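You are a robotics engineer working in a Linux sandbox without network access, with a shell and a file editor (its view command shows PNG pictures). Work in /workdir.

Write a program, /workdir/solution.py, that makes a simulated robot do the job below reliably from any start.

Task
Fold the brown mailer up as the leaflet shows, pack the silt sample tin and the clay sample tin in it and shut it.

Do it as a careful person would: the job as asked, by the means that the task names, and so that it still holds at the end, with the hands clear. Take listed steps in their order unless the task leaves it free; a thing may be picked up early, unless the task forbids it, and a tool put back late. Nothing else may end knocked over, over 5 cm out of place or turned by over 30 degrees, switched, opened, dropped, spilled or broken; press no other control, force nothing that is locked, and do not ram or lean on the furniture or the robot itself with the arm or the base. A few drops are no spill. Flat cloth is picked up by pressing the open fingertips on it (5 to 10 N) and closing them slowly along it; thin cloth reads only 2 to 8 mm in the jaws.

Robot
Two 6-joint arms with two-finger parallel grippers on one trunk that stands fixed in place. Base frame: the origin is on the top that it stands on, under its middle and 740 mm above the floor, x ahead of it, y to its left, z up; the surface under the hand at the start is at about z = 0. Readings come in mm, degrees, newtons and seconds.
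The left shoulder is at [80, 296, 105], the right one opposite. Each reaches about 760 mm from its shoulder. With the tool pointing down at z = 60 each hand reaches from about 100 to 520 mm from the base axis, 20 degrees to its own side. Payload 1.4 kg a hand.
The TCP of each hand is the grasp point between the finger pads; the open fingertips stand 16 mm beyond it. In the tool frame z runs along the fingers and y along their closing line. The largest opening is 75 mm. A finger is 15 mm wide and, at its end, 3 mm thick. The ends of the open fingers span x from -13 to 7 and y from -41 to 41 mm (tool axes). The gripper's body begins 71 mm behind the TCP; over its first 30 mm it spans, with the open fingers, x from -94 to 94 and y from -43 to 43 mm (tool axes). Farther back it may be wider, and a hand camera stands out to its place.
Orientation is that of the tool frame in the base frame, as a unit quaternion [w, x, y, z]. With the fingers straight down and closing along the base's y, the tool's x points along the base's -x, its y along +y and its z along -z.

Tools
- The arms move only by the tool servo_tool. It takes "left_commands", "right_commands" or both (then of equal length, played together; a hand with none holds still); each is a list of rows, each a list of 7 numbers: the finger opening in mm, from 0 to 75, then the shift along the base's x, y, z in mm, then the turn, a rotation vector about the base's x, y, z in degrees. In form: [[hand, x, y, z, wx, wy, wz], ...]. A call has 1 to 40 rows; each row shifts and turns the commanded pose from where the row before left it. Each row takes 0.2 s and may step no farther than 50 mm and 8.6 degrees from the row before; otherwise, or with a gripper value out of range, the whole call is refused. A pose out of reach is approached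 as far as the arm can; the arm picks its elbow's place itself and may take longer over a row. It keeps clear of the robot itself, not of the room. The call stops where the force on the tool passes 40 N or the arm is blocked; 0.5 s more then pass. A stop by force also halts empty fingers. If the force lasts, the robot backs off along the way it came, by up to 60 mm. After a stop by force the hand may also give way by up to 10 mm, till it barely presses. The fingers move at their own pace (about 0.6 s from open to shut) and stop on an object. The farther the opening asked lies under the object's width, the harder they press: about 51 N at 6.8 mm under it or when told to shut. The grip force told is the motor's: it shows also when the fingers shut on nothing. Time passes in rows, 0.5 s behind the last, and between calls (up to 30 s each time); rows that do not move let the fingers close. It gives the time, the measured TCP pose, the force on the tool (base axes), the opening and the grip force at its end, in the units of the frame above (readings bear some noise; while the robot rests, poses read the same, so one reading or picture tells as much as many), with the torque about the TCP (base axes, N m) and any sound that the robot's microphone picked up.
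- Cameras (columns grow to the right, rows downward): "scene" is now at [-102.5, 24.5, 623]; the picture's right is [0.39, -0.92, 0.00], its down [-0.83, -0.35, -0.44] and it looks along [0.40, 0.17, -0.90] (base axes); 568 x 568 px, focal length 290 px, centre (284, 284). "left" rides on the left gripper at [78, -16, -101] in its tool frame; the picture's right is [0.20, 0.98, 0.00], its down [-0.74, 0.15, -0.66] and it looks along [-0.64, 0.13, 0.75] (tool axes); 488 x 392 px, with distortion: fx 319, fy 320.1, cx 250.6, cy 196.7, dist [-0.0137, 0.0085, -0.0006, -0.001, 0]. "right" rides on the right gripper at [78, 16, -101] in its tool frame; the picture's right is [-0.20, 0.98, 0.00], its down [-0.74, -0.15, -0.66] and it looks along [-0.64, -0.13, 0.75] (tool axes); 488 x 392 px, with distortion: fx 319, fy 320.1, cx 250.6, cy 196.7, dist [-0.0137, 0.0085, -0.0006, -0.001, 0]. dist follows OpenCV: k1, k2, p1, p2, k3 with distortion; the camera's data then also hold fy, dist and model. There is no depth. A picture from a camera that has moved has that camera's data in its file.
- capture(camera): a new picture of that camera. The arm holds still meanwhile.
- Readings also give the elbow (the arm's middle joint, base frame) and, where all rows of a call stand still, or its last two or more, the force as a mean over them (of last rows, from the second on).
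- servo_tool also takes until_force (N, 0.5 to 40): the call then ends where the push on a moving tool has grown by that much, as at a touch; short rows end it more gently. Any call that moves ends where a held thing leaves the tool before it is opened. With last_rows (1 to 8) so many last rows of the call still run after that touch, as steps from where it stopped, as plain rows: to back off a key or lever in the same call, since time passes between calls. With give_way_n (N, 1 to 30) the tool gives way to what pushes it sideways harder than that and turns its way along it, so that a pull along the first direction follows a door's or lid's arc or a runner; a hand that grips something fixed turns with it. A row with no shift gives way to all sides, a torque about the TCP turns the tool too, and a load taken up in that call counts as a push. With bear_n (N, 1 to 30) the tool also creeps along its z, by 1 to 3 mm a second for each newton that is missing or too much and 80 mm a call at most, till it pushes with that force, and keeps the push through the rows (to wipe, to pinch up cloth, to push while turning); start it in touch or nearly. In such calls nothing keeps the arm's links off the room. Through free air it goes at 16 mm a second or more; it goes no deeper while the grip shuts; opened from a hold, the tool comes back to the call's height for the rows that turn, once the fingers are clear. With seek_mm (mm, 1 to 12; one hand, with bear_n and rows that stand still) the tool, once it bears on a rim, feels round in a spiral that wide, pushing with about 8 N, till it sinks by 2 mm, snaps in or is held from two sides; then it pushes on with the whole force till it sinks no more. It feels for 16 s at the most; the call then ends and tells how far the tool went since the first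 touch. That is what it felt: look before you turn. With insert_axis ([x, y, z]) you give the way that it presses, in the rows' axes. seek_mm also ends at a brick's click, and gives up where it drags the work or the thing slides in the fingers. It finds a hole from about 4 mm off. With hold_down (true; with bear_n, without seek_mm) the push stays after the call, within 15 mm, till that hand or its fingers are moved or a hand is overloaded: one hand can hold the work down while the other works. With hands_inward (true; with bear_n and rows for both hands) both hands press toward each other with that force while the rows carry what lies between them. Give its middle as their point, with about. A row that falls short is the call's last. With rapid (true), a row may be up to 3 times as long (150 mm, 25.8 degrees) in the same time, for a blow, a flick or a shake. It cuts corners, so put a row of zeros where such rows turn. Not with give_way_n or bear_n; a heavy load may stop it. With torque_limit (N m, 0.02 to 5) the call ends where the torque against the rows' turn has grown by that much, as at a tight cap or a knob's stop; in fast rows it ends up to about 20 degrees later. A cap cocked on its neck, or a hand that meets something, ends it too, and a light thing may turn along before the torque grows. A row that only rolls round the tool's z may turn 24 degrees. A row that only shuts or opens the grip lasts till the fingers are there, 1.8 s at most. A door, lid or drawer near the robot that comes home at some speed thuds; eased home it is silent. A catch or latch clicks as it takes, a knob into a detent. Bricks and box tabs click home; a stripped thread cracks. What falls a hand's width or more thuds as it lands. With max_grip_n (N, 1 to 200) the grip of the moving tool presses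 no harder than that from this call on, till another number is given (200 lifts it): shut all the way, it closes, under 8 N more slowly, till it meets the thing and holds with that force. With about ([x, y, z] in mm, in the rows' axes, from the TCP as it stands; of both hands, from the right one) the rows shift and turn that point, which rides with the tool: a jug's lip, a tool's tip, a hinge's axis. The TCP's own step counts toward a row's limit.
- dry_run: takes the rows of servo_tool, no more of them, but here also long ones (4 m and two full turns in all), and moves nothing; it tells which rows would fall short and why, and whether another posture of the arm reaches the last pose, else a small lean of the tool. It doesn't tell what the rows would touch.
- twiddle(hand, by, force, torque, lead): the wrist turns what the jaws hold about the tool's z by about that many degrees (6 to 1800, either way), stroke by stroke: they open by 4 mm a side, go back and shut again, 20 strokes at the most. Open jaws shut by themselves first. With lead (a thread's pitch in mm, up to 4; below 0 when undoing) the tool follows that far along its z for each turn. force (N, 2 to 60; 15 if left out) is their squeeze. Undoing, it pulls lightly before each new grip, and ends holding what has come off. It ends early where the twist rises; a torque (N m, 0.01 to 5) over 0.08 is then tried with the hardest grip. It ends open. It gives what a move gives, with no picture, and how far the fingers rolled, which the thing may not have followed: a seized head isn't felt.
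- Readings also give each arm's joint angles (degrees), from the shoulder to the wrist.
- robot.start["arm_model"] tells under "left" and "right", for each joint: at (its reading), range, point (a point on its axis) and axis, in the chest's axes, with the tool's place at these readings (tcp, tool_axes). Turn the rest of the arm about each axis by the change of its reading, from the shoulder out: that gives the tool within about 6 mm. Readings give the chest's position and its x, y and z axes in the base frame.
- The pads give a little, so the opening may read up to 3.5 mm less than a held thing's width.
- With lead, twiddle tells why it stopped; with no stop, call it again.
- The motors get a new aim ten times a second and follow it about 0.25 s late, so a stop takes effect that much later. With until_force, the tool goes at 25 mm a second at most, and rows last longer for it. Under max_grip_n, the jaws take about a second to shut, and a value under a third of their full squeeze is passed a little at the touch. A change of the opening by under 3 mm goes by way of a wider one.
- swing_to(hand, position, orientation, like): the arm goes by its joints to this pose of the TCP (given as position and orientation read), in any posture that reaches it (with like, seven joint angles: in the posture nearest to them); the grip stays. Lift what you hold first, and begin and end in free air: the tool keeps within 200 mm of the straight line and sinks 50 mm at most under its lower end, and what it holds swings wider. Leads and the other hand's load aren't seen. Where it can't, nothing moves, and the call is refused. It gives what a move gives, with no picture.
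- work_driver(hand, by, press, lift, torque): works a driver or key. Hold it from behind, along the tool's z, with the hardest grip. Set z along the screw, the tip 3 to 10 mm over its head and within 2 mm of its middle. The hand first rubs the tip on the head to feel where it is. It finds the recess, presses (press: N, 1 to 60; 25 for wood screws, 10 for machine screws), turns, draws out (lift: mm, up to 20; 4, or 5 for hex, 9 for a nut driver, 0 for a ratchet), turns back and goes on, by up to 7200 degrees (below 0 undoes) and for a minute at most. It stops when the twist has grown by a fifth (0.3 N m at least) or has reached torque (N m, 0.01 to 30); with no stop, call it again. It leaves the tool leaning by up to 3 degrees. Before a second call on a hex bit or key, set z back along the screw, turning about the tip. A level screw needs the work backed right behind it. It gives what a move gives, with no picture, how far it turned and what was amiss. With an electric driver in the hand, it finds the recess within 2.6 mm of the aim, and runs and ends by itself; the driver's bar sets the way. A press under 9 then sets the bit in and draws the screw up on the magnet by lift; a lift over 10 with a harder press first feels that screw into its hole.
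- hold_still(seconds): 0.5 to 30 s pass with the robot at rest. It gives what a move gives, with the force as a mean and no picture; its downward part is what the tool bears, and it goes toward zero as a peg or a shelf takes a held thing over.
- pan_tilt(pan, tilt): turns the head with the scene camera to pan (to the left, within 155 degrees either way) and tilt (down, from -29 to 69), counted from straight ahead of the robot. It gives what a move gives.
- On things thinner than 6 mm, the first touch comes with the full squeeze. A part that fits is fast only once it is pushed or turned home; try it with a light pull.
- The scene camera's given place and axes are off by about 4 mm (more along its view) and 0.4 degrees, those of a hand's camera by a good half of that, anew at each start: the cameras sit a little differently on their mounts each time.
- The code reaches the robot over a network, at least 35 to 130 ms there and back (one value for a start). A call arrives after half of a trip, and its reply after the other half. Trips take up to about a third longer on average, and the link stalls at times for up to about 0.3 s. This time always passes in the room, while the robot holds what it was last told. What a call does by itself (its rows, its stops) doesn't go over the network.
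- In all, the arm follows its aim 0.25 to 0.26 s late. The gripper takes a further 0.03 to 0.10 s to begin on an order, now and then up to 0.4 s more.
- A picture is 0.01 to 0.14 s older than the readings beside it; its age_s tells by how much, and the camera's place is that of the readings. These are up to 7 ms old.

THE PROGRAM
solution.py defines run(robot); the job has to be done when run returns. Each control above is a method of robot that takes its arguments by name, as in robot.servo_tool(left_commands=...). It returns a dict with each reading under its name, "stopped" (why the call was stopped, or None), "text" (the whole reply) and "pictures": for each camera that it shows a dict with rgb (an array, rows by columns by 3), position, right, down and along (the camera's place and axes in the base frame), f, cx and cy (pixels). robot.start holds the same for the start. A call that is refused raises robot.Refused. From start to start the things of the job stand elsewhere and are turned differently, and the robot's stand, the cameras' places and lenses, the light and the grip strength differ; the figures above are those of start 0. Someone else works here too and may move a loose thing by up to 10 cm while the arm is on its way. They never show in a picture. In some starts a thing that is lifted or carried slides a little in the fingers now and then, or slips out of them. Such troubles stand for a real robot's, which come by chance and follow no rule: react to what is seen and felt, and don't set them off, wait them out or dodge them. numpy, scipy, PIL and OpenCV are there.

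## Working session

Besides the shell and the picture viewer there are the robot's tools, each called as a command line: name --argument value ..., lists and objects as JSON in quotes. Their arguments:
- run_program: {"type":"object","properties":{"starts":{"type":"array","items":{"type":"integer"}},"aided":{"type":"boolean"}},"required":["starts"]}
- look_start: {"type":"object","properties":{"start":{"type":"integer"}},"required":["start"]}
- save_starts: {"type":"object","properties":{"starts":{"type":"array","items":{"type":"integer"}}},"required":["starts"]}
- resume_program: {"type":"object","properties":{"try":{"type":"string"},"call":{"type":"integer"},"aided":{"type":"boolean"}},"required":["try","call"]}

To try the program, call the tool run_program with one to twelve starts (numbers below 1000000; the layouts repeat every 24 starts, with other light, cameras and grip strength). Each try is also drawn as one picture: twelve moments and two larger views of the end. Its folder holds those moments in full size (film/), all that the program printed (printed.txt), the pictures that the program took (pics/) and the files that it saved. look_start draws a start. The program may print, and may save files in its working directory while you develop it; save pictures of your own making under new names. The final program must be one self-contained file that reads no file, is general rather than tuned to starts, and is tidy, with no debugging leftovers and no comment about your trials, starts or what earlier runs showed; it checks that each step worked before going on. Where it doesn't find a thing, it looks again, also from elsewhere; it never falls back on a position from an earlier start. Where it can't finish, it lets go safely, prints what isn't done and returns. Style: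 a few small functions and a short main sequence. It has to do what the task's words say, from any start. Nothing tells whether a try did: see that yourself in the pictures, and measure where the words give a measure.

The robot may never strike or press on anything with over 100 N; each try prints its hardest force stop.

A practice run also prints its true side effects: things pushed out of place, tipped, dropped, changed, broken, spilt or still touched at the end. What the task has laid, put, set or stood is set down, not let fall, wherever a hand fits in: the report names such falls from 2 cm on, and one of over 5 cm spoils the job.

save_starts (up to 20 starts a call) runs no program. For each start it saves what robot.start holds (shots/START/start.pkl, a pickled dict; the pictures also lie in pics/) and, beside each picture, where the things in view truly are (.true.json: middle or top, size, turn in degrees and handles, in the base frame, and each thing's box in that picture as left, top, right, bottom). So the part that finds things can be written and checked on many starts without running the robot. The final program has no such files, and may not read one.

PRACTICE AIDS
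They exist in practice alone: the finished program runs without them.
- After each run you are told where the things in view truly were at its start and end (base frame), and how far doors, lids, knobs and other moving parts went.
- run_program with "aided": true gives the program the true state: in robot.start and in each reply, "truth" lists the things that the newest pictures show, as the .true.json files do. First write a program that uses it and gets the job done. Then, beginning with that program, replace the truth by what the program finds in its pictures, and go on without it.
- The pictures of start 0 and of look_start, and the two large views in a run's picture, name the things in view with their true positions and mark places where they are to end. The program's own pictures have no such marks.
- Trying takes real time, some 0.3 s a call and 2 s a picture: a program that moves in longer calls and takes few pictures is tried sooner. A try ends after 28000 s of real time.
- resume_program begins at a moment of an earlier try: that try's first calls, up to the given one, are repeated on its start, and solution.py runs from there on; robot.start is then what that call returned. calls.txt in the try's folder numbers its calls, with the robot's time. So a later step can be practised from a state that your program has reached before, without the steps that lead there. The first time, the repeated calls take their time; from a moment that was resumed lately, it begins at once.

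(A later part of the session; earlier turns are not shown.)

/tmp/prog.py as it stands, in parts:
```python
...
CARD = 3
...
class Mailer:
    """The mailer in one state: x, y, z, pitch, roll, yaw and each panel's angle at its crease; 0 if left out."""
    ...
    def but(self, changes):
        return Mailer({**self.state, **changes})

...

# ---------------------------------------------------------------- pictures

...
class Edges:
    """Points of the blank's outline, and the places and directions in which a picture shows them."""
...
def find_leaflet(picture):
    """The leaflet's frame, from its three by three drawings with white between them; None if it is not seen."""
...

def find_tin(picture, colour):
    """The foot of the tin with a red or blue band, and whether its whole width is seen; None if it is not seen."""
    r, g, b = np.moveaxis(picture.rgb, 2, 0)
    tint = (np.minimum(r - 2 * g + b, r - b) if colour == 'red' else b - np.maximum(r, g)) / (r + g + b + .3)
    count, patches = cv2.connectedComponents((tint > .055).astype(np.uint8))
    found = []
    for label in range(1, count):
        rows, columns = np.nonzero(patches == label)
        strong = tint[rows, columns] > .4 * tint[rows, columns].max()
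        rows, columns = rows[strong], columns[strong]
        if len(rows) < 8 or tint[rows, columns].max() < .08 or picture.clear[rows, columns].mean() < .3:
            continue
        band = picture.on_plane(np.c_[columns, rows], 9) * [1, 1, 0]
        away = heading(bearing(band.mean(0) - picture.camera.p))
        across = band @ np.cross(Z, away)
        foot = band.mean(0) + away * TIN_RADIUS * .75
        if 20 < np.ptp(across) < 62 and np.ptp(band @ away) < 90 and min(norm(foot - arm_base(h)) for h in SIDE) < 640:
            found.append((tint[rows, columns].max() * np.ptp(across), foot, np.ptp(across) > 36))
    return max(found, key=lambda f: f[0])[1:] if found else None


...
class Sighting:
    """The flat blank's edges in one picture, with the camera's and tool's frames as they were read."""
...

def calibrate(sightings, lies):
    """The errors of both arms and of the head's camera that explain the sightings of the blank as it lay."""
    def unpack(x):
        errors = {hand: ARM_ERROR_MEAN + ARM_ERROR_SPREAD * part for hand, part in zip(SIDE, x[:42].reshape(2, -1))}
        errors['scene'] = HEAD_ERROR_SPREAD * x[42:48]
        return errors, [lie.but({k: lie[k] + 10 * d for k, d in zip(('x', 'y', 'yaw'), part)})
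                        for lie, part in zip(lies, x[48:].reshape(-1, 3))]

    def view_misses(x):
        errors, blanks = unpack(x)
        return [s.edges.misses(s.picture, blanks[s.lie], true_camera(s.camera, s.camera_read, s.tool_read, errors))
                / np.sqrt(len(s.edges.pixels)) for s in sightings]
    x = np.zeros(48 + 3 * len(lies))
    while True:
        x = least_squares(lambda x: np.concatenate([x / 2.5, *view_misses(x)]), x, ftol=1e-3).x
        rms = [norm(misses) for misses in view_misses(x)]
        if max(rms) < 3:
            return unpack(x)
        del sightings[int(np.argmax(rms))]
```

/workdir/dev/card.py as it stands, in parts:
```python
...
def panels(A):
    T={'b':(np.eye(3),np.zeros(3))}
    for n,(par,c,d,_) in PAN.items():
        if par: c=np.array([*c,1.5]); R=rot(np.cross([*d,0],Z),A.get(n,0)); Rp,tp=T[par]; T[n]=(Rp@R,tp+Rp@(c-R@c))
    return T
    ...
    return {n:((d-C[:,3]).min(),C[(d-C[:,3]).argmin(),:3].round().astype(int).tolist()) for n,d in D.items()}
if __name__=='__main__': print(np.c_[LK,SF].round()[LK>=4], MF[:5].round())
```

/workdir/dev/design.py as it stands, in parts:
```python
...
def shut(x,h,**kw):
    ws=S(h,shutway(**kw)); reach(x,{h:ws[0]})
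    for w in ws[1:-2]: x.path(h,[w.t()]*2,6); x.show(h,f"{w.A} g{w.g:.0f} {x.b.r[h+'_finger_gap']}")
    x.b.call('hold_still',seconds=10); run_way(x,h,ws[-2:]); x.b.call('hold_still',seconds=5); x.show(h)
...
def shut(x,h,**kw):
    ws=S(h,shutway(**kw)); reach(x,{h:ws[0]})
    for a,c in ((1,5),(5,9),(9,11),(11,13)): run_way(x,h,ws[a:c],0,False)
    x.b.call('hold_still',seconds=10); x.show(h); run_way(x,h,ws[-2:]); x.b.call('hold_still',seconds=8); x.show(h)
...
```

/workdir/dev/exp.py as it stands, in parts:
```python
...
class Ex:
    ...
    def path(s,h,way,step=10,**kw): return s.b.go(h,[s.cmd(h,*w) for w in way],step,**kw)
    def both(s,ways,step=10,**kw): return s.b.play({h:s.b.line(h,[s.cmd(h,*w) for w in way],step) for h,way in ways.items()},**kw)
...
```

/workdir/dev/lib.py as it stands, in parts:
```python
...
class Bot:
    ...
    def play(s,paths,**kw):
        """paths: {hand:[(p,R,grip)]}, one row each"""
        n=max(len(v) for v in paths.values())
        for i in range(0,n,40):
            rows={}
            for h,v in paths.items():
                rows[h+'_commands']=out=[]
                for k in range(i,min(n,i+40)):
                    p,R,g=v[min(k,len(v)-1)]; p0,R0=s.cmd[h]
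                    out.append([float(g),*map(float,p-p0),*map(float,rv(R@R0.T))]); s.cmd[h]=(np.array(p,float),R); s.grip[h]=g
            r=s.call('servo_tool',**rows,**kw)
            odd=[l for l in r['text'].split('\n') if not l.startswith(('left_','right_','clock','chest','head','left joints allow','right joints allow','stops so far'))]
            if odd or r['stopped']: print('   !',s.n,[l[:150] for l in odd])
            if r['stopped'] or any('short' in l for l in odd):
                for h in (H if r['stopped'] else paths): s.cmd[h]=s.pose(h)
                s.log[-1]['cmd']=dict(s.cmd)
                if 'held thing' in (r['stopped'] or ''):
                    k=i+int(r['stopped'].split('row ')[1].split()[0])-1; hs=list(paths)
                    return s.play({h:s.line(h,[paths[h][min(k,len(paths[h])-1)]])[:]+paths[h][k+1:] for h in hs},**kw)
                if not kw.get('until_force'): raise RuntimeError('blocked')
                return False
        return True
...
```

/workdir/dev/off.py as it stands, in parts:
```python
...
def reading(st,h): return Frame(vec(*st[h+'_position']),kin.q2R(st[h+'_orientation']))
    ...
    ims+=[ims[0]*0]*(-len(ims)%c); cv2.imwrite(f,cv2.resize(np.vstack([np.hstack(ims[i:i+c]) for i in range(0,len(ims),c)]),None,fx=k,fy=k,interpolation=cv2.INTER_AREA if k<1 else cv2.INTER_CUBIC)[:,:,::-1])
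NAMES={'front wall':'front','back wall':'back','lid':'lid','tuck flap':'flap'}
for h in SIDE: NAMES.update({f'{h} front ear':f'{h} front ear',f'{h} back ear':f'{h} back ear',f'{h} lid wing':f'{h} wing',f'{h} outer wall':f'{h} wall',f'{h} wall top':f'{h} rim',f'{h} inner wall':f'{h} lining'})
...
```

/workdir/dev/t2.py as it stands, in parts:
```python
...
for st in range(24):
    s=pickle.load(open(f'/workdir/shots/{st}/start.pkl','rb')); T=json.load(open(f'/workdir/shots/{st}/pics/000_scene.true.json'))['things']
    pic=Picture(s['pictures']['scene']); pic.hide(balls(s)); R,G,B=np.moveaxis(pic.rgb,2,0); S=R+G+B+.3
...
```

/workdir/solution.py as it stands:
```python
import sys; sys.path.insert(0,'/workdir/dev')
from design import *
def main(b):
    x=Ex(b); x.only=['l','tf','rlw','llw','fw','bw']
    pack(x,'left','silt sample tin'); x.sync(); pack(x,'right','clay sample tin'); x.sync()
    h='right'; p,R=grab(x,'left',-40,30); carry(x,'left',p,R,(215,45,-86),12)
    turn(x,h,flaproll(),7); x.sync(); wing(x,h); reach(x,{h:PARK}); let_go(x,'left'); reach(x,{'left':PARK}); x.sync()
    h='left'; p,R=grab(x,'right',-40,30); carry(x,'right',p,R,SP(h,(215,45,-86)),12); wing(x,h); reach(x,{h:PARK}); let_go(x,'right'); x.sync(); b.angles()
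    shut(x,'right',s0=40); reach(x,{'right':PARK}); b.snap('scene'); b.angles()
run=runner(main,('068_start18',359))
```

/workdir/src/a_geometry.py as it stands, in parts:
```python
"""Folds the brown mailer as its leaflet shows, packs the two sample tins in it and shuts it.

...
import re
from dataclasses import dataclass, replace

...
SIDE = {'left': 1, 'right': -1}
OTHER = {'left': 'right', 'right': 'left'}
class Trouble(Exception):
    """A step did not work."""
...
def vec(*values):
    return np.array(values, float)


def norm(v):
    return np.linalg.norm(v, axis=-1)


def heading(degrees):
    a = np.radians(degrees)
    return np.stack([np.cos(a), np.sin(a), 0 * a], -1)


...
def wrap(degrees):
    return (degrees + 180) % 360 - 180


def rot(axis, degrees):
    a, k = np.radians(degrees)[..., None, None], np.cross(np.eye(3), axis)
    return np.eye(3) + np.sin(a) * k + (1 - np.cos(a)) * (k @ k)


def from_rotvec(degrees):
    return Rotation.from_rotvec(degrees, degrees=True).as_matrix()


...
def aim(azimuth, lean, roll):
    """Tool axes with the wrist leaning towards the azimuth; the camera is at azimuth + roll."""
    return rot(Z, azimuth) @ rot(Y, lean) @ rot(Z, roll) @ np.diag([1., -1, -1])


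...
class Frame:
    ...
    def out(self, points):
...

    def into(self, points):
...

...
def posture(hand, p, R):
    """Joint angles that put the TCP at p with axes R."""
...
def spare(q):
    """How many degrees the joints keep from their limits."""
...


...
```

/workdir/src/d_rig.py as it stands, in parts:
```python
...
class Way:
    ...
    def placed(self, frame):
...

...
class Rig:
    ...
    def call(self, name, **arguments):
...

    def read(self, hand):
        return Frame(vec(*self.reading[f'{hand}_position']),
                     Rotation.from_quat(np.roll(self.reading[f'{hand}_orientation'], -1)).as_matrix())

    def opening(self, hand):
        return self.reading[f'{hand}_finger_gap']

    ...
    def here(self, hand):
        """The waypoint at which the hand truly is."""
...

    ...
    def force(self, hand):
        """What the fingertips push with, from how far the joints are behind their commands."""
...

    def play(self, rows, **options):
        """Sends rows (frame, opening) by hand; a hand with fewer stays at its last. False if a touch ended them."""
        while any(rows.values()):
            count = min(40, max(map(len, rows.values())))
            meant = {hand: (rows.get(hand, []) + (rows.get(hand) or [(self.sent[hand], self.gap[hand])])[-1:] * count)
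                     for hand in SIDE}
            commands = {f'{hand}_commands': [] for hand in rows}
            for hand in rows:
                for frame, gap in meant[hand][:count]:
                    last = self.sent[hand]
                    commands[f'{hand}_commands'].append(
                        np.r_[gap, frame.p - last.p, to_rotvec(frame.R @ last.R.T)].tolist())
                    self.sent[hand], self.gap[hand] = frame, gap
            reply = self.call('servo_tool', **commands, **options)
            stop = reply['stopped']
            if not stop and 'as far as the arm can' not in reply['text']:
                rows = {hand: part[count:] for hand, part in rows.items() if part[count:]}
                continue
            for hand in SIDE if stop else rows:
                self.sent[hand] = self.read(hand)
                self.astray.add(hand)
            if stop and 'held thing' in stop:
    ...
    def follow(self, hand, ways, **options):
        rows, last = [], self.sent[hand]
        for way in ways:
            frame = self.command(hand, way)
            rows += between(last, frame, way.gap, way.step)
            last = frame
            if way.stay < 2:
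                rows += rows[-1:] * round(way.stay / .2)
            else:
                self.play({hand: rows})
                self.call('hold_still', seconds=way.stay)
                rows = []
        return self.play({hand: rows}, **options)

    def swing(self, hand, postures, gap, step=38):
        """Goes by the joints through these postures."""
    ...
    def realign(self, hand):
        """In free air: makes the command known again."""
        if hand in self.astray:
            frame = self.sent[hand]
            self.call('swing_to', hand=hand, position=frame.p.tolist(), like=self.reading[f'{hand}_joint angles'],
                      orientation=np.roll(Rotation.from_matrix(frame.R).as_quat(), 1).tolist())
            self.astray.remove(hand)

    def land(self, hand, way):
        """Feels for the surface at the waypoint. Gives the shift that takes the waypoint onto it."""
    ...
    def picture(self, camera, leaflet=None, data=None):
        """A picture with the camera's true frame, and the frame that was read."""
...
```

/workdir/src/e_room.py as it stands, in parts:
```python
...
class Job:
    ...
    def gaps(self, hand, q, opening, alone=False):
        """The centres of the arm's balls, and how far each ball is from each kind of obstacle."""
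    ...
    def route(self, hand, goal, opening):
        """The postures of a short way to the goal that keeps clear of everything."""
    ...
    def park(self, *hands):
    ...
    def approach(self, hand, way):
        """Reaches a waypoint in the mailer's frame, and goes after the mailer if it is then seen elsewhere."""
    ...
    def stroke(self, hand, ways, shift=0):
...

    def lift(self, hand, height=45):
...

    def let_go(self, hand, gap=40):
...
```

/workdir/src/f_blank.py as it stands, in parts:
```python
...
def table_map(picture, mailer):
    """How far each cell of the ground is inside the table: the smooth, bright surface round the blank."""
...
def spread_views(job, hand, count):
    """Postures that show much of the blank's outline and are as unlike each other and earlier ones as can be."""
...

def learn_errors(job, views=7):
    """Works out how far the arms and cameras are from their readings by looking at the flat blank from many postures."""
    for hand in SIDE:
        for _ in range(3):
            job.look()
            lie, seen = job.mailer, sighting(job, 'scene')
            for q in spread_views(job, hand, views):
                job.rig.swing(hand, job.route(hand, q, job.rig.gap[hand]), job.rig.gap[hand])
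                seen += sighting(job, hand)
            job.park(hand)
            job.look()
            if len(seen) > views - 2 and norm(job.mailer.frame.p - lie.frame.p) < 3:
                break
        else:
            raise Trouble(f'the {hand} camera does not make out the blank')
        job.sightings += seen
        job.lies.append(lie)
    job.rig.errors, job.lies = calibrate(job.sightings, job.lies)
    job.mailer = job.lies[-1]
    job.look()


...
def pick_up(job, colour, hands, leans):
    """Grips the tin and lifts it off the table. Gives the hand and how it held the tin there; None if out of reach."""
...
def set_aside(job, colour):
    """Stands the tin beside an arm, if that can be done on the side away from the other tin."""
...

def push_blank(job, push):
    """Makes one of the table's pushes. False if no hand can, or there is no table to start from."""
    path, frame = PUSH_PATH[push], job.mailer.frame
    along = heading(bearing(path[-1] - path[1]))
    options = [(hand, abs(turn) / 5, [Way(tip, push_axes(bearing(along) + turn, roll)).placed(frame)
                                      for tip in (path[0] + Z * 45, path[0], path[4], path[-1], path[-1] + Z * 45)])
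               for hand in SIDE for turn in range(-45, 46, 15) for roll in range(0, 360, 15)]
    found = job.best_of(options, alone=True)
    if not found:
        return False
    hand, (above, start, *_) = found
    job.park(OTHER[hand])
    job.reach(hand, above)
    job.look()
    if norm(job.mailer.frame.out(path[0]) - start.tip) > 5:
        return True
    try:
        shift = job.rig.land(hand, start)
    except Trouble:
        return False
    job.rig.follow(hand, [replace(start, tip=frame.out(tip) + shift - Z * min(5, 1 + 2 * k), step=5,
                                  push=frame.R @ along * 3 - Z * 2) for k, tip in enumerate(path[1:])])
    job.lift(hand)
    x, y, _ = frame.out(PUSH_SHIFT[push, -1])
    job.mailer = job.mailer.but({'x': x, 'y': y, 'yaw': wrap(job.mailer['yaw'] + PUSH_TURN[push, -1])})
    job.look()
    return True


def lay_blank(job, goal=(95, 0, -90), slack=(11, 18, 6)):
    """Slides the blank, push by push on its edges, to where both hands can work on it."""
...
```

```bash
cd /workdir; cat > src/g_strokes.py <<'E'
# ---------------------------------------------------------------- strokes, for the right hand in the mailer's frame

def spoke(out, angle):
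    """The direction from a crease along a panel that lay towards the bearing out and is now folded up by the angle."""
    return heading(out) * np.cos(np.radians(angle)) + Z * np.sin(np.radians(angle))


def behind_lid(u, radius, angle, off=4):
    """A place just outside the back wall and lid when they stand at the angle."""
    return vec(u, 54, 1.5) + spoke(90, angle) * radius + spoke(90, angle - 90) * off


def prise_ways(crease, out, length, roll, squeeze, tilt, end):
    """From the table the fingertips press into a panel's edge and rise, so that friction takes the edge along."""
    def at(angle, sink, push):
        return Way(crease + spoke(out, angle) * length + heading(out) * 2.5 - Z * sink, aim(out, 1 - tilt * angle, roll),
                   0, push, 2, .2)
    return [at(0, 0, (0, 0, 0)).moved(heading(out) * 7), at(0, 2, -squeeze * heading(out))] + [
        at(t, .5, 3 * spoke(out, t + 90) - squeeze * spoke(out, t)) for t in (8, 14, *range(20, end + 1, 5))]


def lid_lift_ways():
    """Lifts the lid and back wall by the rear edge of the raised wing, and holds them past upright."""
    def axes(t):
        return rot(Y, np.interp(t, [0, 45], [12, 25])) @ aim(80, np.interp(t, [0, 45], [8, 0]), 180)

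    def edge(t, radius, drop):
        return vec(98, 54, -drop) + spoke(90, t) * radius + spoke(90, t + 90) * 7

    def inwards(t):
        return -.4 * X - .915 * spoke(90, t)
    ways = [Way(edge(0, 159, 7), axes(0)), Way(edge(0, 146, 6), axes(0), 0, 5 * inwards(0), 3, .2)]
    ways += [Way(edge(t, 140, drop) + Y * 5, axes(t), 0, push * inwards(t) + 1.3 * spoke(90, t + 90) + Z * 2 * (t < 60), 4, .2)
             for t, push, drop in ((8, 4, 6), (18, 4, 6), (30, 3.6, 6), (42, 2.4, 6), (55, 1.2, 7), (70, 0, 11), (85, 0, 18))]
    return ways + [Way(behind_lid(93, 118, 100, 2), axes(100), 0, 2 * spoke(90, 190), stay=10)] + [
        Way(behind_lid(*place), axes(100), step=10) for place in ((98, 122, 80), (98, 125, 65), (145, 125, 65))]


def front_ways(start):
    """Gets under the front wall, which stands at the start angle, takes it over and presses it down inside."""
    crease, length, low = vec(-25, -54, 0), 54.5, 54.5 * np.sin(np.radians(start))

    def axes(t):
        return aim(-90, np.interp(t, [start, 110], [5, 30]), 90)

    def under(t, drop):
        lean = np.interp(t, [start, 110], [5, 30])
        return crease + spoke(-90, t) * length - Z * (drop - 1) - Y * (2.6 + drop * np.tan(np.radians(10 - lean)))

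    def behind(t, radius):
        return crease + Z * 1.5 + spoke(-90, t) * radius + spoke(-90, t - 90) * 3.7
    ways = [Way(crease + vec(0, -length - 12, 1), axes(0)), Way(under(start, low), axes(start), 0, Y * 8.4, 3, .2)]
    ways += [Way(under(t, drop), axes(t), 0, 3 * spoke(-90, t + 90) - push * spoke(-90, t), 3, .2)
             for t, drop, push in (((start + 50) / 2, low, 12), (50, max(low, 12), 9.6), (70, 16, 3.6))]
    ways += [Way(behind(t, 38), axes(t), 0, push * spoke(-90, t + 90), 4, .2) for t, push in ((95, 4), (120, 5), (140, 8))]
    upright = aim(-90, 15, 90)
    ways += [Way(behind(115, 44), upright, step=4), Way(behind(125, 44), upright, step=4)]
    ways += [Way(behind(t, 44), upright, 0, push * spoke(-90, t + 90), 2, stay)
             for t, push, stay in ((135, 4, .2), (140, 8, .2), (145, 14, .2), (150, 20, .2), (152, 26, 15))]
    return ways + [Way(behind(t, radius), upright) for t, radius in ((140, 48), (120, 48), (100, 48), (90, 75))]


def back_ways(start):
    """Takes the lid from the start angle far over the base, so that the back wall springs back to upright."""
    def axes(t):
        return rot(Y, np.interp(t, [90, 130], [25, 18])) @ aim(85, np.interp(t, [46, 100], [3, 5]), 180)

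    def under(t, off):
        return behind_lid(76, 148, t, 0) + vec(0, off, -14)
    ways = [Way(under(start, 25) + (45, 0, 20), axes(0)), Way(under(start, 20), axes(0), step=12)]
    ways += [Way(under(t, 5), axes(t), 0, push * spoke(90, t + 90)) for t, push in ((start, 0), (65, 1.5), (85, 2.5))
             if t >= start]
    ways += [Way(behind_lid(u, radius, t), axes(t), 0, push * spoke(90, t + 90))
             for t, radius, u, push in ((100, 126, 71, 2.5), (120, 100, 61, 3), (128, 70, 56, 3), (131, 46, 56, 4))]
    ways += [Way(behind_lid(56, 46, 148), axes(148), 0, 9 * spoke(90, 238), 2, 12)]
    ways += [Way(behind_lid(u, radius, t, 5), axes(t), step=8)
             for t, radius, u in ((135, 50, 56), (122, 100, 66), (102, 126, 76), (78, 135, 79))]
    return ways + [Way(behind_lid(145, 135, 78), axes(72), step=15)]


def nudge_ways():
    """Brings a back wall that leans outwards upright."""
    axes, clear = aim(0, 35, -120), behind_lid(150, 45, 70, 12) + Z * 20
    return [Way(clear, axes), Way(behind_lid(103, 45, 70, 10), axes, step=12), Way(behind_lid(78, 45, 70, 8), axes, step=12),
            *(Way(behind_lid(78, 45, t, 5), axes, 0, 2 * spoke(90, t + 90), 4, .6) for t in (85, 94)),
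            Way(behind_lid(78, 45, 75, 10), axes), Way(clear, axes, step=15)]


def ear_ways(wall, angles, height, first, last, stay):
    """Pushes an ear through the angles; the hand turns from the first (azimuth, lean, roll) to the last."""
    def at(t, off=4.5, push=0, **more):
        ear = Mailer({wall: 87, f'right {wall} ear': t}).panels[f'right {wall} ear']
        axes = aim(*(np.interp(t, [angles[0], angles[-1]], ends) for ends in zip(first, last)))
        return Way(ear.out(vec(123, (54 + height) * (1 if wall == 'back' else -1), 1.5 - off)), axes, 0, ear.R @ Z * push,
                   **more)
    rest = angles[-1] * .57
    return [at(angles[0], 20).moved((20, 0, 25)), at(angles[0], 14, step=12),
            *(at(t, push=2, step=5) for t in angles[:-1]), at(angles[-1], push=3, step=5, stay=stay),
            at((angles[-1] + rest) / 2, step=8), at(rest - 14, step=8), at(rest - 14, step=15).moved((25, 0, 30))]


BACK_EAR_OVER = ear_ways('back', (-28, 10, 50, 95), 22, (14, 37, -91), (-2, 53, -107), 1.4)
BACK_EAR_HOME = ear_ways('back', (45, 90, 125, 158), 27, (-36, 38, 58), (-25, 39, 82), 10)
FRONT_EAR_HOME = ear_ways('front', (-28, 20, 70, 115, 147), 34, (-5, 18, 108), (13, 49, 5), 10)


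def pinched_turn(path, stay_at, stay):
    """Pinches a panel at the first of the path's places and axes, takes it along the path and lets it go."""
    ways = [Way(*place, stay=stay * (k == stay_at)) for k, place in enumerate(path)]
    first, last = ways[0], ways[-1]
    return [first.moved(first.axes[:, 2] * -58, gap=44), replace(first, gap=44, step=12), replace(first, stay=.8),
            *ways[1:], replace(last, gap=24, stay=.4), last.moved(last.axes[:, 2] * -58, gap=24, step=12)]


def wing_back_ways():
    """Flattens the wing that was prised up, as it would be in the side wall's way."""
    return pinched_turn([(vec(77, 54, 118) + heading(-t) * 20, aim(-t, 45, 0)) for t in (22, 3, -16, -35, -19, -3)], 3, 5)


def flap_ways():
    def at(t):
        return vec(54, 54, 56.4) + rot(X, -t / 10.8) @ Z * 104.7 + rot(X, t) @ Z * 24, rot(X, t) @ aim(0, 90, 0)
    return pinched_turn([at(t) for t in (*np.linspace(0, 108, 6), 65)], 5, 7)


def wing_ways():
    """One finger sweeps the wing round to the inside of the lid; then the jaws shut on both."""
    axes = aim(0, 80, 0)

    def sweep(u, v, gap, push=(0, 0), **more):
        return Way(vec(u, v + gap / 2 + 1.5, 106), axes, gap, (*push, 0), **more)

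    def squeeze(u, gap, **more):
        return Way(vec(u, 56 - gap / 2, 106), axes, gap, **more)
    return [sweep(150, 84, 54).moved(Z * 15), sweep(106, 84, 54, step=12),
            *(sweep(*place) for place in ((108, 50, 54, (0, -1.5)), (108, 34, 54, (0, -2.5)), (101, 21, 54, (-1, -2)),
                                          (89, 15, 54, (-2, -1)), (74, 19, 54, (-2, 0)), (63, 25, 42, (-2, 1)),
                                          (56, 30, 33, (-1, 1)))),
            squeeze(51, 24, push=-X, stay=.4), squeeze(49, 12, stay=8), squeeze(70, 36, step=8),
            squeeze(125, 44, step=8).moved(Z * 15)]


def front_grip(u, lean):
    """The jaws shut on the upright front wall."""
    return Way(vec(u, -54, 28), aim(0, lean, 0))


def tumble_ways(grip):
    """Rolls the mailer, held by the front wall, onto its side wall and back, which breaks that crease."""
    crease = vec(88.3, 0, 0)
    return [Way(crease + rot(Y, t) @ (grip.tip - crease), rot(Y, t) @ grip.axes, 0, -5 * Z, 8, 5 * (t == 62))
            for t in (*np.linspace(0, 62, 10)[1:], *np.linspace(62, 0, 8)[1:])]


def side_ways():
    """The inner finger lifts the side wall; the jaws straddle it, fold its lining down inside and squeeze the tabs home."""
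    def lifting(u, z, side, lean, gap, push, step=6):
        axes = rot(Y, side) @ aim(-90, lean, 0)
        return Way(vec(u, -6, z) + axes[:, 1] * np.sign(axes[0, 1]) * gap / 2, axes, gap, push, step)

    def astride(u, v, z, gap, push=0, step=4, stay=0):
        return Way(vec(u, v, z), aim(-90, 38, 0), gap, -push * Z, step, stay)
    return [lifting(215, 50, 30, 15, 0, 0 * X), lifting(195, 28, 30, 15, 0, 0 * X, 12), lifting(170, 36, 30, 15, 0, 0 * X),
            lifting(152, 55, 30, 26.5, 0, -X), lifting(130, 68, 30, 38, 0, -2 * X), lifting(110, 76, 22.5, 38, 14, -2 * X),
            lifting(92, 82, 15, 38, 28, -2 * X), lifting(74, 82, 7.5, 38, 42, -2 * X), lifting(63, 72, 0, 38, 42, -2 * X - Z),
            astride(84, -6, 52, 42, 3, stay=.4), astride(82, -6, 36, 42, 3), astride(78, 0, 22, 40, 1),
            astride(76, 0, 11, 38, stay=.4),
            *(astride(u, 0, z, gap, step=10, stay=.8) for u, z, gap in ((78, 11, 27), (80, 14, 21), (82, 17, 15), (84, 22, 9))),
            astride(84, 0, 10, 9, step=2, stay=.4), astride(84, 0, 14, 0, stay=1), astride(84, 0, 14, 30, stay=.8),
            astride(84, -26, 75, 30, step=12)]


def shut_ways():
    """One finger lies on the lid and the other keeps the flap folded under until it is behind the front wall."""
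    def down(angle):
        return rot(X, angle) @ -Z

    def ridge(lid):
        return vec(0, 54, 56.4) - 104.7 * down(lid)

    def axes(tilt, lid):
        return rot(X, tilt) @ aim(0, np.interp(lid, [20, 73], [40, 8]), 0)

    def fork(lid, flap, tilt, gap=None, push=2.5):
        pad = ridge(lid) + 26 * down(lid + flap - 180) + 1.5 * down(lid + flap - 270)
        gap = gap or (1.5 - (pad - ridge(lid)) @ down(lid + 90)) / (down(tilt + 90) @ down(lid + 90))
        return Way(pad + down(tilt + 90) * gap / 2, axes(tilt, lid), gap, -push * Z)

    def press(lid, tilt, gap, push, stay=0):
        return Way(ridge(lid) + 24 * down(lid) + 1.5 * down(lid + 90) - down(tilt + 90) * gap / 2, axes(tilt, lid), gap,
                   -push * down(lid + 90), stay=stay)
    return [Way(vec(10, 54, 205), axes(0, 0), 50), fork(0, 66, 0, 50, 0), fork(8, 90, 0, 45, 3), fork(15, 112, 0, 36, 4),
            fork(22, 130, 0), fork(35, 135, 10), fork(50, 135, 25), fork(62, 135, 35), replace(fork(73, 135, 42), stay=.6),
            press(73, 38, 45, 2), press(76, 28, 60, 2, .6), press(83, 20, 60, 3), press(90, 15, 60, 8, 10),
            press(90, 15, 60, 0).moved(Z * 8), press(90, 15, 60, 0).moved(Z * 70, step=12)]


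E
cat > src/h_steps.py <<'E'
# ---------------------------------------------------------------- the steps

def expect(job, angles):
    job.mailer = job.mailer.but(angles)


def play_stroke(job, hand, ways):
    job.approach(hand, ways[0])
    job.stroke(hand, ways[1:])


def pin_down(job, tip, axes, push):
    """The left hand presses the blank on the table."""
    pin = Way(tip, axes, 0, push).of('left')
    job.approach('left', pin.moved(Z * 45, push=(0, 0, 0)))
    job.rig.pin('left', *job.placed('left', [pin]))


def prise(job, ways):
    """Gives the shift with which the fingertips met the table."""
    job.approach('right', ways[0].moved(Z * 45))
    shift = job.rig.land('right', *job.placed('right', ways[:1]))
    job.stroke('right', ways[1:], shift)
    return shift


def lift_lid(job):
    """Brings the back wall halfway up, with the lid."""
    for _ in range(4):
        lay_blank(job)
        pin_down(job, vec(-10, 165, 3), aim(-150, 25, -90), (5, 2, -22))
        ways = prise_ways(vec(77, 168, 0), 0, 43, -90, 10, .35, 50)
        shift = prise(job, ways)
        job.stroke('right', [replace(ways[-1], push=(0, 0, 0), step=8).moved(X * 10), ways[0].moved(Z * 55, step=15)])
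        job.lift('left')
        expect(job, {'right wing': 20})
        pin_down(job, vec(-20, -5, 3), aim(210, 15, -45), (0, 2, -18))
        ways = lid_lift_ways()
        job.approach('right', ways[0].moved(Z * 45))
        job.stroke('right', [ways[0].moved(Z * 10, step=15), *ways], shift * Z)
        job.lift('left')
        job.park('right')
        expect(job, {'back': 45, 'right wing': 26})
        job.look(back=range(0, 80, 5))
        if job.mailer['back'] > 25:
            return
        expect(job, {'back': 0})
    raise Trouble('the lid does not come up')


def slide_forward(job, x=193):
    """Pushes on the foot of the back wall until there is room to work in front of the blank."""
    for _ in range(3):
        if abs(job.mailer['x'] - x) < 15 or job.mailer['x'] > x:
            return
        axes = aim(210, 15, -30)
        job.approach('left', Way(vec(8, 15, 45), axes).of('left'))
        far = 56 + x - job.mailer['x']
        job.stroke('left', [Way(vec(8, v, z), axes, step=step).of('left')
                            for v, z, step in ((20, 9, 12), (far, 9, 8), (far - 27, 9, 15), (far - 37, 45, 15))])
        moved = job.mailer.frame.out(Y * (far - 56))
        expect(job, {'x': moved[0], 'y': moved[1]})
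        job.look()


def raise_front(job):
    for _ in range(4):
        slide_forward(job)
        pin_down(job, vec(-40, 15, 3), aim(150, 25, 30), (0, -5, -24))
        ways = prise_ways(vec(-25, -54, 0), -90, 54.5, 90, 17, .15, 40)
        shift = prise(job, ways)
        job.stroke('right', [replace(ways[-1], push=(0, 0, 0), step=8).moved((0, -16, 8)), ways[0].moved((0, -4, 25))])
        job.look()
        job.stroke('right', front_ways(11), shift * Z)
        job.lift('left', 75)
        job.park(*SIDE)
        expect(job, {'front': 91, 'left front ear': -25, 'right front ear': -25})
        job.look(front=range(0, 111, 10))
        if job.mailer['front'] > 70:
            return
        expect(job, {'left front ear': 0, 'right front ear': 0})
    raise Trouble('the front wall does not come up')


def take_hold(job, hand, u, lean):
    """Grips the front wall."""
    grip = front_grip(u, lean)
    for _ in range(3):
        off = 6 if job.mailer['back'] > 70 else 0
        above = grip.moved((22 * np.tan(np.radians(lean)), -off, 55), gap=56)
        job.approach(hand, above)
        job.stroke(hand, [grip.moved(-off * Y, gap=56, step=12), grip.moved(-Y, stay=1)])
        if 1 < job.rig.opening(hand) < 7:
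            return grip
        job.let_go(hand, 56)
        job.park(hand)
    raise Trouble('the front wall is not felt in the fingers')


def carry(job, hand, grip, goal, push):
    """Slides the gripped mailer to the goal (x, y, yaw) and holds it down there."""
    expect(job, dict(zip(('x', 'y', 'yaw'), goal)))
    job.stroke(hand, [grip.moved(Z * 2, step=12), replace(grip, push=-push * Z)])
    job.look()


def pose_for(hand, x, y, yaw):
    return (x, y, yaw) if hand == 'right' else (x, -y, -180 - yaw)


def release(job, holder):
    job.park(OTHER[holder])
    job.let_go(holder)
    job.park(holder)


def raise_back(job):
    for _ in range(3):
        carry(job, 'right', take_hold(job, 'right', 25, 0), (162, 10, -90), 5)
        release(job, 'right')
        pin_down(job, vec(-155, 10, 3), aim(180, 20, 90), (0, 2, -24))
        play_stroke(job, 'right', back_ways(min(job.mailer['back'], 80)))
        job.lift('left', 75)
        job.park(*SIDE)
        expect(job, {'back': 90, 'left back ear': -21, 'right back ear': -21})
        job.look(back=range(30, 111, 5))
        if job.mailer['back'] > 80:
            return
    raise Trouble('the back wall does not stay up')


def fold_ears(job, hand):
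    holder = OTHER[hand]
    carry(job, holder, take_hold(job, holder, 40, 30), pose_for(hand, 168, 15, -90), 12)
    for ways, angles in ((BACK_EAR_OVER, {f'{hand} back ear': 50}), (BACK_EAR_HOME, {f'{hand} back ear': 92}),
                         (FRONT_EAR_HOME, {f'{hand} front ear': 90})):
        play_stroke(job, hand, ways)
        expect(job, angles)
    job.look(back=range(60, 101, 4))
    if job.mailer['back'] < 84:
        play_stroke(job, hand, nudge_ways())
        expect(job, {'back': 88})
    if job.mailer[f'{hand} wing'] > 10:
        play_stroke(job, hand, wing_back_ways())
        expect(job, {f'{hand} wing': -3})
    release(job, holder)


def lock_side(job, hand):
    holder = OTHER[hand]
    grip = take_hold(job, hand, 25, 0)
    carry(job, hand, grip, pose_for(hand, 225, 0, -62), 5)
    job.stroke(hand, tumble_ways(grip))
    job.let_go(hand)
    expect(job, {f'{hand} wall': 32})
    ways = side_ways()
    job.approach(hand, ways[0])
    job.stroke(holder, [replace(take_hold(job, holder, 40, 30), push=-15 * Z)])
    clicks = job.rig.clicks
    play_stroke(job, hand, ways)
    expect(job, {f'{hand} wall': 90, f'{hand} rim': 81, f'{hand} lining': 99})
    release(job, holder)
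    if job.rig.clicks < clicks + 2:
        raise Trouble(f'the {hand} side wall is not heard to lock')


def pack_tin(job, colour, hand, u):
    """Sets the tin down in the mailer, at u as the right hand would."""
    for _ in range(4):
        if not pick_up(job, colour, [hand], ()):
            set_aside(job, colour)
            continue
        entry, down = Way(vec(190, -10, 78), aim(0, 0, 0)), Way(vec(u, -3, GRIP_HEIGHT + CARD), aim(0, 0, 0))
        job.approach(hand, entry)
        if job.rig.opening(hand) > 35:
            job.stroke(hand, [down.moved(Z * 69, step=20), down.moved(Z * 11, step=20), replace(down, step=4, stay=.4)])
            held = job.rig.opening(hand) > 35
            job.stroke(hand, [replace(down, gap=56, stay=.8), down.moved(Z * 76, gap=56, step=20),
                              replace(entry, gap=56, step=25)])
            if held:
                return job.park(hand)
        job.park(hand)
    raise Trouble(f'the {TINS[colour]} sample tin is not packed')


def pack_tins(job):
    for colour, hand in zip(sorted(TINS, key=lambda c: -job.tins[c][1]), SIDE):
        pack_tin(job, colour, hand, -28)


def fold_lid(job, hand):
    holder = OTHER[hand]
    carry(job, holder, take_hold(job, holder, 40, 30), pose_for(hand, 215, 45, -86), 12)
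    if hand == 'right':
        play_stroke(job, hand, flap_ways())
        expect(job, {'flap': 66})
    play_stroke(job, hand, wing_ways())
    expect(job, {f'{hand} wing': 96})
    release(job, holder)


def shut_lid(job):
    play_stroke(job, 'right', shut_ways())
    expect(job, {'lid': 90, 'flap': 90})
    job.park('right')
    job.look(lid=range(0, 91, 10))
    if job.mailer['lid'] < 85:
        raise Trouble('the lid does not stay shut')


STEPS = (('finding the blank', survey), ('learning the arms', learn_errors), ('moving the tins aside', clear_table),
         ('laying the blank ready', lay_blank), ('learning the arms there', learn_errors),
         ('lifting the lid', lift_lid), ('raising the front wall', raise_front), ('raising the back wall', raise_back),
         ('folding the right ears', fold_ears, 'right'), ('folding the left ears', fold_ears, 'left'),
         ('locking the right side', lock_side, 'right'), ('locking the left side', lock_side, 'left'),
         ('packing the tins', pack_tins),
         ('folding the flap and right wing', fold_lid, 'right'), ('folding the left wing', fold_lid, 'left'),
         ('shutting the lid', shut_lid))


def give_up(job):
    for hand in SIDE:
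        with suppress(Trouble, job.rig.robot.Refused):
            job.let_go(hand, 60)
    for hand in SIDE:
        with suppress(Trouble, job.rig.robot.Refused):
            job.park(hand)


def run(robot):
    job = Job(robot)
    for number, (_, step, *arguments) in enumerate(STEPS):
        try:
            step(job, *arguments)
        except (Trouble, robot.Refused) as trouble:
            give_up(job)
            print(f'Stopped because {trouble}. Not done:', ', '.join(name for name, *_ in STEPS[number:]))
            return
    print('The mailer is folded, packed and shut.')
E
sed -i 's/^from dataclasses import dataclass, replace/from contextlib import suppress\nfrom dataclasses import dataclass, replace/' src/a_geometry.py
cat > dev/tail.py <<'E'


# ================================================================ development only
import pickle as _pk, time as _time, traceback as _tb, os as _os, sys as _sys
np.set_printoptions(precision=1, suppress=True, linewidth=220)
_NAMES = {'front wall': 'front', 'back wall': 'back', 'lid': 'lid', 'tuck flap': 'flap'}
for _h in SIDE:
    _NAMES.update({f'{_h} front ear': f'{_h} front ear', f'{_h} back ear': f'{_h} back ear', f'{_h} lid wing': f'{_h} wing',
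                   f'{_h} outer wall': f'{_h} wall', f'{_h} wall top': f'{_h} rim', f'{_h} inner wall': f'{_h} lining'})
_SHORT = {n: (n[0] + ''.join(w[:1] if i < len(n.split()) - 2 else w[:2] for i, w in enumerate(n.split()[1:])) if ' ' in n else n) for n in _NAMES.values()}


class _D:
    n = 0; log = []; truth = {}; job = None; lines = []; states = {}; pics = 0


def _say(*a):
    _D.lines.append(' '.join(str(x) for x in (_D.n, *a)))


def _angles():
    t = _D.truth
    o = [f"{_SHORT[v]}={t[k]['now']:.0f}" for k, v in _NAMES.items() if k in t and abs(t[k]['now']) > 1.5]
    m = t.get('brown mailer')
    return ' '.join(o) + (f" @{m['centre'][0]:.0f},{m['centre'][1]:.0f},{m['yaw']:.0f}" + (f" tilt{m['tilt']}" if m['tilt'] > 1 else '') if m else '')


def _where():
    return '<'.join(f.name for f in _tb.extract_stack()[::-1] if f.name[0] not in '_<' and f.name not in ('call', 'play', 'follow', 'run'))[:70]


def _note(name, r):
    t = r.get('truth', [])
    for x in t.get('things', []) if isinstance(t, dict) else t:
        _D.truth[x['name'].replace('brown mailer ', '')] = x
    j = _D.job
    _D.log.append(dict(n=_D.n, name=name, where=_where(), known=dict(_D.truth), stopped=r.get('stopped'),
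                       cams={c: {a: b for a, b in p.items() if a != 'rgb'} for c, p in r.get('pictures', {}).items()},
                       state={k: v for k, v in j.rig.reading.items() if k[:4] in ('left', 'righ', 'cloc')},
                       sent={h: (f.p, f.R) for h, f in j.rig.sent.items()}, errors=dict(j.rig.errors),
                       mailer=j.mailer and dict(j.mailer.state), leaflet=j.leaflet and (j.leaflet.p, j.leaflet.R), tins=dict(j.tins)))
    odd = [l[:170] for l in r.get('text', '').split('\n') if l and name in ('servo_tool', 'swing_to', 'hold_still') and not l.startswith(('left_', 'right_', 'clock', 'chest', 'head', 'left joints allow', 'right joints allow', 'stops so far'))]
    if odd: _say('   !', _where(), odd)


_call = Rig.call
def _dcall(self, name, **kw):
    r = _call(self, name, **kw); _D.n += 1; _note(name, r); return r
Rig.call = _dcall


def _wrap(owner, name, after):
    f = getattr(owner, name) if isinstance(owner, type) else owner[name]
    def _g(*a, **k):
        r = f(*a, **k); after(r, *a, **k); return r
    setattr(owner, name, _g) if isinstance(owner, type) else owner.__setitem__(name, _g)


def _loc(h):
    j = _D.job; f = j.mailer.frame
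    return f"{h[0]} {f.into(j.rig.here(h).tip)} F{j.rig.force(h) @ f.R} g{j.rig.opening(h)}"


def _looked(share, job, **k):
    m, t = job.mailer, _D.truth.get('brown mailer')
    e = f"err {vec(m['x'] - t['centre'][0], m['y'] - t['centre'][1], wrap(m['yaw'] - t['yaw']))}" if t else f"{vec(m['x'], m['y'], m['yaw'])}"
    _say('  look', f'{share:.2f}', e, f"back {m['back']:.0f}" if m['back'] else '', {n: m[n.replace('_', ' ')] for n in k if n != 'back'} or '', _where()[:40])
_wrap(Job, 'look', _looked)
_wrap(Job, 'stroke', lambda r, job, h, *a: _say(' stroke', _where()[:30], _loc(h), _angles()))
_wrap(Rig, 'land', lambda r, rig, h, w: _say('  land', h[0], r))
_wrap(Rig, 'pin', lambda r, rig, h, w: _say('  pin', _loc(h)))
_wrap(globals(), 'push_blank', lambda r, job, p: _say(' push', r, p, PUSH_PATH[p, 0, :2], f'len {norm(PUSH_PATH[p, -1] - PUSH_PATH[p, 1]):.0f} turn {PUSH_TURN[p, -1]:.0f}', _angles()))
_wrap(globals(), 'find_tin', lambda r, pic, c: _say('  tin', c, r, _D.truth.get(TINS[c] + ' sample tin', {}).get('centre'), _where()[:30]))
_wrap(globals(), 'pick_up', lambda r, job, c, *a: _say(' pick_up', c, r and (r[0], job.rig.opening(r[0]))))
_wrap(globals(), 'calibrate', lambda r, s, l: _say(' calibrate', len(s), *[(h, r[0][h]) for h in r[0]]))
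if _OPT.get('trace'):
    _follow = Rig.follow
    def _dfollow(self, hand, ways, **k):
        if len(ways) < 4 or k: return _follow(self, hand, ways, **k)
        for w in ways:
            _follow(self, hand, [w]); _say('    way', _D.job.mailer.frame.into(w.tip), _loc(hand), _angles())
        return True
    Rig.follow = _dfollow


def _dump(job):
    r = job.rig
    return dict(n=_D.n, truth=dict(_D.truth), errors=r.errors, sent={h: (f.p, f.R) for h, f in r.sent.items()}, gap=dict(r.gap), astray=set(r.astray),
                lenses={h: (p.K, p.clear.shape) for h, p in r.lenses.items()}, mounts={h: (f.p, f.R) for h, f in r.mounts.items()},
                mailer=job.mailer and dict(job.mailer.state), leaflet=job.leaflet and (job.leaflet.p, job.leaflet.R), table=None if job.table is None else job.table.astype(np.int16),
                tins=dict(job.tins), reading={k: v for k, v in r.reading.items() if k[:4] in ('left', 'righ', 'cloc')},
                sightings=[(s.camera, s.picture.K, (s.camera_read.p, s.camera_read.R), s.tool_read and (s.tool_read.p, s.tool_read.R), vars(s.edges), s.lie) for s in job.sightings],
                lies=[dict(m.state) for m in job.lies], more={k: v for k, v in vars(job).items() if isinstance(v, (int, float, tuple))})


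def _lens(K, shape=(392, 488)):
    p = object.__new__(Picture); p.K = K; p.clear = np.ones(shape, np.float32); return p


def _restore(robot, d):
    job = object.__new__(Job); r = job.rig = object.__new__(Rig)
    r.robot, r.reading, r.errors, r.gap, r.astray, r.clicks = robot, d['reading'], d['errors'], d['gap'], d['astray'], 0
    r.sent = {h: Frame(*f) for h, f in d['sent'].items()}; r.mounts = {h: Frame(*f) for h, f in d['mounts'].items()}
    r.lenses = {h: _lens(*v) for h, v in d['lenses'].items()}
    job.mailer = d['mailer'] and Mailer(d['mailer']); job.leaflet = d['leaflet'] and Frame(*d['leaflet']); job.table, job.tins = d['table'], d['tins']
    job.sightings = [Sighting(c, _lens(K), Frame(*a), b and Frame(*b), Edges(**e), l) for c, K, a, b, e, l in d['sightings']]
    job.lies = [Mailer(m) for m in d['lies']]; job.random = np.random.default_rng(1); vars(job).update(d['more'])
    _D.n, _D.truth = d['n'], d['truth']
    return job


def run(robot):
    first = 0
    if _OPT.get('resume'):
        name, first = _OPT['resume']; job = _restore(robot, _pk.load(open(f'/workdir/runs/{name}/states.pkl', 'rb'))[first])
    else:
        job = Job(robot)
    _D.job = job; _note('start', robot.start); steps = _OPT.get('steps', lambda s: s)(list(STEPS))
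    try:
        for number, (name, step, *arguments) in list(enumerate(steps))[first:_OPT.get('stop')]:
            _D.states[number] = _dump(job); t0 = _time.process_time()
            _say(f'== {number} {name}')
            step(job, *arguments)
            _say(f"== done {number} clock {job.rig.reading['clock']:.0f} cpu {_time.process_time() - t0:.0f}", _angles())
        _D.states[number + 1] = _dump(job); print('ALL OK', job.rig.reading['clock'], _angles())
    except Exception as e:
        where = [f'{f.name}:{f.lineno}' for f in _tb.extract_tb(e.__traceback__)][1:]
        _say('FAILED', repr(e), where); print('FAILED', number, repr(e)[:200], where, _angles())
        if not _OPT.get('mock'): job.rig.call('capture', camera='scene')
    finally:
        open('trace.txt', 'w').write('\n'.join(_D.lines) + '\n'); _pk.dump(_D.log, open('log.pkl', 'wb')); _pk.dump(_D.states, open('states.pkl', 'wb'))
E
cat > dev/build.py <<'E'
import glob,sys,types
def source(upto='z'): return ''.join(open(f).read() for f in sorted(glob.glob('/workdir/src/?_*.py')) if f.split('/')[-1][0]<=upto)
def load(upto='z'):
    open('/tmp/prog.py','w').write(source(upto)); sys.path.insert(0,'/tmp'); import prog; return prog
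def dev(opt='{}',extra=''):
    head="import os\nfor _v in ('OMP_NUM_THREADS','OPENBLAS_NUM_THREADS'): os.environ[_v]='1'\n"
    return head+source()+'\n'+extra+f'\n_OPT = {opt}\n'+open('/workdir/dev/tail.py').read()
if __name__=='__main__':
    # build.py final | build.py "dict(stop=5)" [extra file]
    a=sys.argv[1] if len(sys.argv)>1 else '{}'
    open('/workdir/solution.py','w').write(source() if a=='final' else dev(a,open(sys.argv[2]).read() if len(sys.argv)>2 else ''))
E
cat > dev/mock2.py <<'E'
"""mock: a perfect robot; look() and calibration do nothing; the first picture is the start's"""
import sys,os,pickle,json,time; sys.path.insert(0,'/workdir/dev'); os.environ['OMP_NUM_THREADS']=os.environ['OPENBLAS_NUM_THREADS']='1'
import build
def make(st,opt='{}',extra=''):
    G={'__name__':'sol'}; import types; M=types.ModuleType('sol'); sys.modules['sol']=M; G=M.__dict__
    src=build.dev(opt,extra); open('/tmp/sol.py','w').write(src); exec(compile(src,'/tmp/sol.py','exec'),G); G['_OPT']['mock']=1; np=G['np']; S=M
    start=pickle.load(open(f'/workdir/shots/{st}/start.pkl','rb')); T={t['name']:t for t in json.load(open(f'/workdir/shots/{st}/pics/000_scene.true.json'))['things']}
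    class Mock:
        class Refused(Exception): pass
        def __init__(s):
            s.start=start; s.t=0; s.g={h:75 for h in S.SIDE}; s.pics=0; s.worst={}
            s.f={h:S.Frame(S.vec(*start[h+'_position']),S.Rotation.from_quat(np.roll(start[h+'_orientation'],-1)).as_matrix()) for h in S.SIDE}
        def reply(s):
            r=dict(text='',stopped=None,clock=s.t)
            for h,f in s.f.items():
                r[h+'_position']=f.p; r[h+'_orientation']=np.roll(S.Rotation.from_matrix(f.R).as_quat(),1); r[h+'_joint angles']=[0]*7
                r[h+'_finger_gap']=s.g[h] if s.g[h]>0 else 45 if any(k in S._where() for k in('pick_up','aside','pack')) or s.tin(h) else 2.3
            return r
        def tin(s,h): return False
        def servo_tool(s,**kw):
            rows={h:kw[h+'_commands'] for h in S.SIDE if h+'_commands' in kw}; job=S._D.job
            for h,v in rows.items():
                Q=[]
                for r in np.array(v):
                    assert S.norm(r[1:4])<=50 and S.norm(r[4:])<=8.6 and 0<=r[0]<=75,r; f=s.f[h]; s.f[h]=f=S.Frame(f.p+r[1:4],S.from_rotvec(r[4:])@f.R); s.g[h]=r[0]; Q.append(S.posture(h,f.p,f.R))
                Q=np.array(Q); g=job.gaps(h,Q,s.g[h])[1]; w=S._where()
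                if 'swing' not in w: g[:,S.IS_FINGER,2:4]=99; g[:,:,2]=99; g[:,S.IS_FINGER,5]=99
                m=np.r_[g.min((0,1)),S.spare(Q).min()]; bad={k:round(x) for k,x,l in zip(('self','other','card','table','leaf','tin','joint'),m,(3,6,3,3,10,3,3)) if x<l}
                if bad: S._say('  MOCK',h,w[:50],bad)
            s.t+=.6+.2*len(v); return s.reply()
        def hold_still(s,seconds): s.t+=seconds; return s.reply()
        def capture(s,camera): return dict(text='',pictures={camera:start['pictures'][camera]})
        def __getattr__(s,n): return lambda **kw:s.reply()
    mock=Mock()
    def look(job,**k): mock.pics+=1; return 1
    S.Job.look=look
    def survey(job):
        first=job.rig.picture('scene',data=start['pictures']['scene'])[0]; job.leaflet=S.find_leaflet(first)
        t=T['brown mailer']; job.mailer=S.Mailer(dict(x=t['centre'][0],y=t['centre'][1],yaw=t['yaw'])); job.table=S.table_map(first,job.mailer)
        for c,n in S.TINS.items(): job.tins[c]=S.vec(*T[n+' sample tin']['centre'][:2],0)
        job.park(*S.SIDE)
    def learn(job):
        for h in S.SIDE:
            for q in S.spread_views(job,h,7): job.rig.swing(h,job.route(h,q,job.rig.gap[h]),job.rig.gap[h]); mock.pics+=1
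            job.park(h)
    S.STEPS=tuple((n,{'survey':survey,'learn_errors':learn}.get(f.__name__,f),*a) for n,f,*a in S.STEPS)
    S.find_tin=lambda p,c:(S._D.job.tins[c],True); S.Job.picture=lambda j,c:None
    S.Rig.land=lambda r,h,w:(r.follow(h,[w]),np.zeros(3))[1]; S.Rig.pin=lambda r,h,w:r.follow(h,[w])
    S.Rig.clicks=property(lambda r:S._D.n*2,lambda r,v:None)
    return S,mock
if __name__=='__main__':
    os.chdir('/tmp')
    for st in sys.argv[2:]:
        S,mock=make(int(st),sys.argv[1]); t0=time.time(); print('#',st,end=' '); S.run(mock); print('   pics',mock.pics,'cpu',round(time.time()-t0),'pushes',sum(' push ' in l for l in S._D.lines))
        os.rename('trace.txt',f'trace{st}.txt')
E
cd dev; python3 mock2.py {} 18; grep -v "look\|stroke" /tmp/trace18.txt
```

```text
# 18 ALL OK 858.6000000000001 
   pics 82 cpu 17 pushes 2
0 == 0 finding the blank
4 == done 0 clock 3 cpu 1 
4 == 1 learning the arms
21 == done 1 clock 63 cpu 1 
21 == 2 moving the tins aside
25  pick_up red ('right', 45)
32  pick_up blue ('left', 45)
35 == done 2 clock 88 cpu 0 
35 == 3 laying the blank ready
35   MOCK left servo_tool<swing<reach<push_blank<lay_blank {'other': -17}
36   MOCK left servo_tool<push_blank<lay_blank {'other': -15}
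37   MOCK left servo_tool<push_blank<lay_blank {'other': 0}
38   MOCK left servo_tool<lift<push_blank<lay_blank {'other': 0}
39  push True 94 [180.   62.3] len 119 turn -26 
43  push True 449 [ -0. 275.] len 20 turn -3 
44 == done 3 clock 118 cpu 8 
44 == 4 learning the arms there
61 == done 4 clock 181 cpu 1 
61 == 5 lifting the lid
70   MOCK left servo_tool<pin_down<lift_lid {'self': -6}
77   MOCK left servo_tool<lift<lift_lid {'self': -5}
79 == done 5 clock 250 cpu 0 
79 == 6 raising the front wall
96 == done 6 clock 331 cpu 1 
96 == 7 raising the back wall
111 == done 7 clock 387 cpu 0 
111 == 8 folding the right ears
131 == done 8 clock 475 cpu 1 
131 == 9 folding the left ears
147 == done 9 clock 549 cpu 0 
147 == 10 locking the right side
165 == done 10 clock 618 cpu 1 
165 == 11 locking the left side
183 == done 11 clock 685 cpu 1 
183 == 12 packing the tins
187  pick_up blue ('left', 45)
195  pick_up red ('right', 45)
199 == done 12 clock 730 cpu 0 
199 == 13 folding the flap and right wing
213 == done 13 clock 791 cpu 0 
213 == 14 folding the left wing
223 == done 14 clock 830 cpu 0 
223 == 15 shutting the lid
229 == done 15 clock 859 cpu 0 
```

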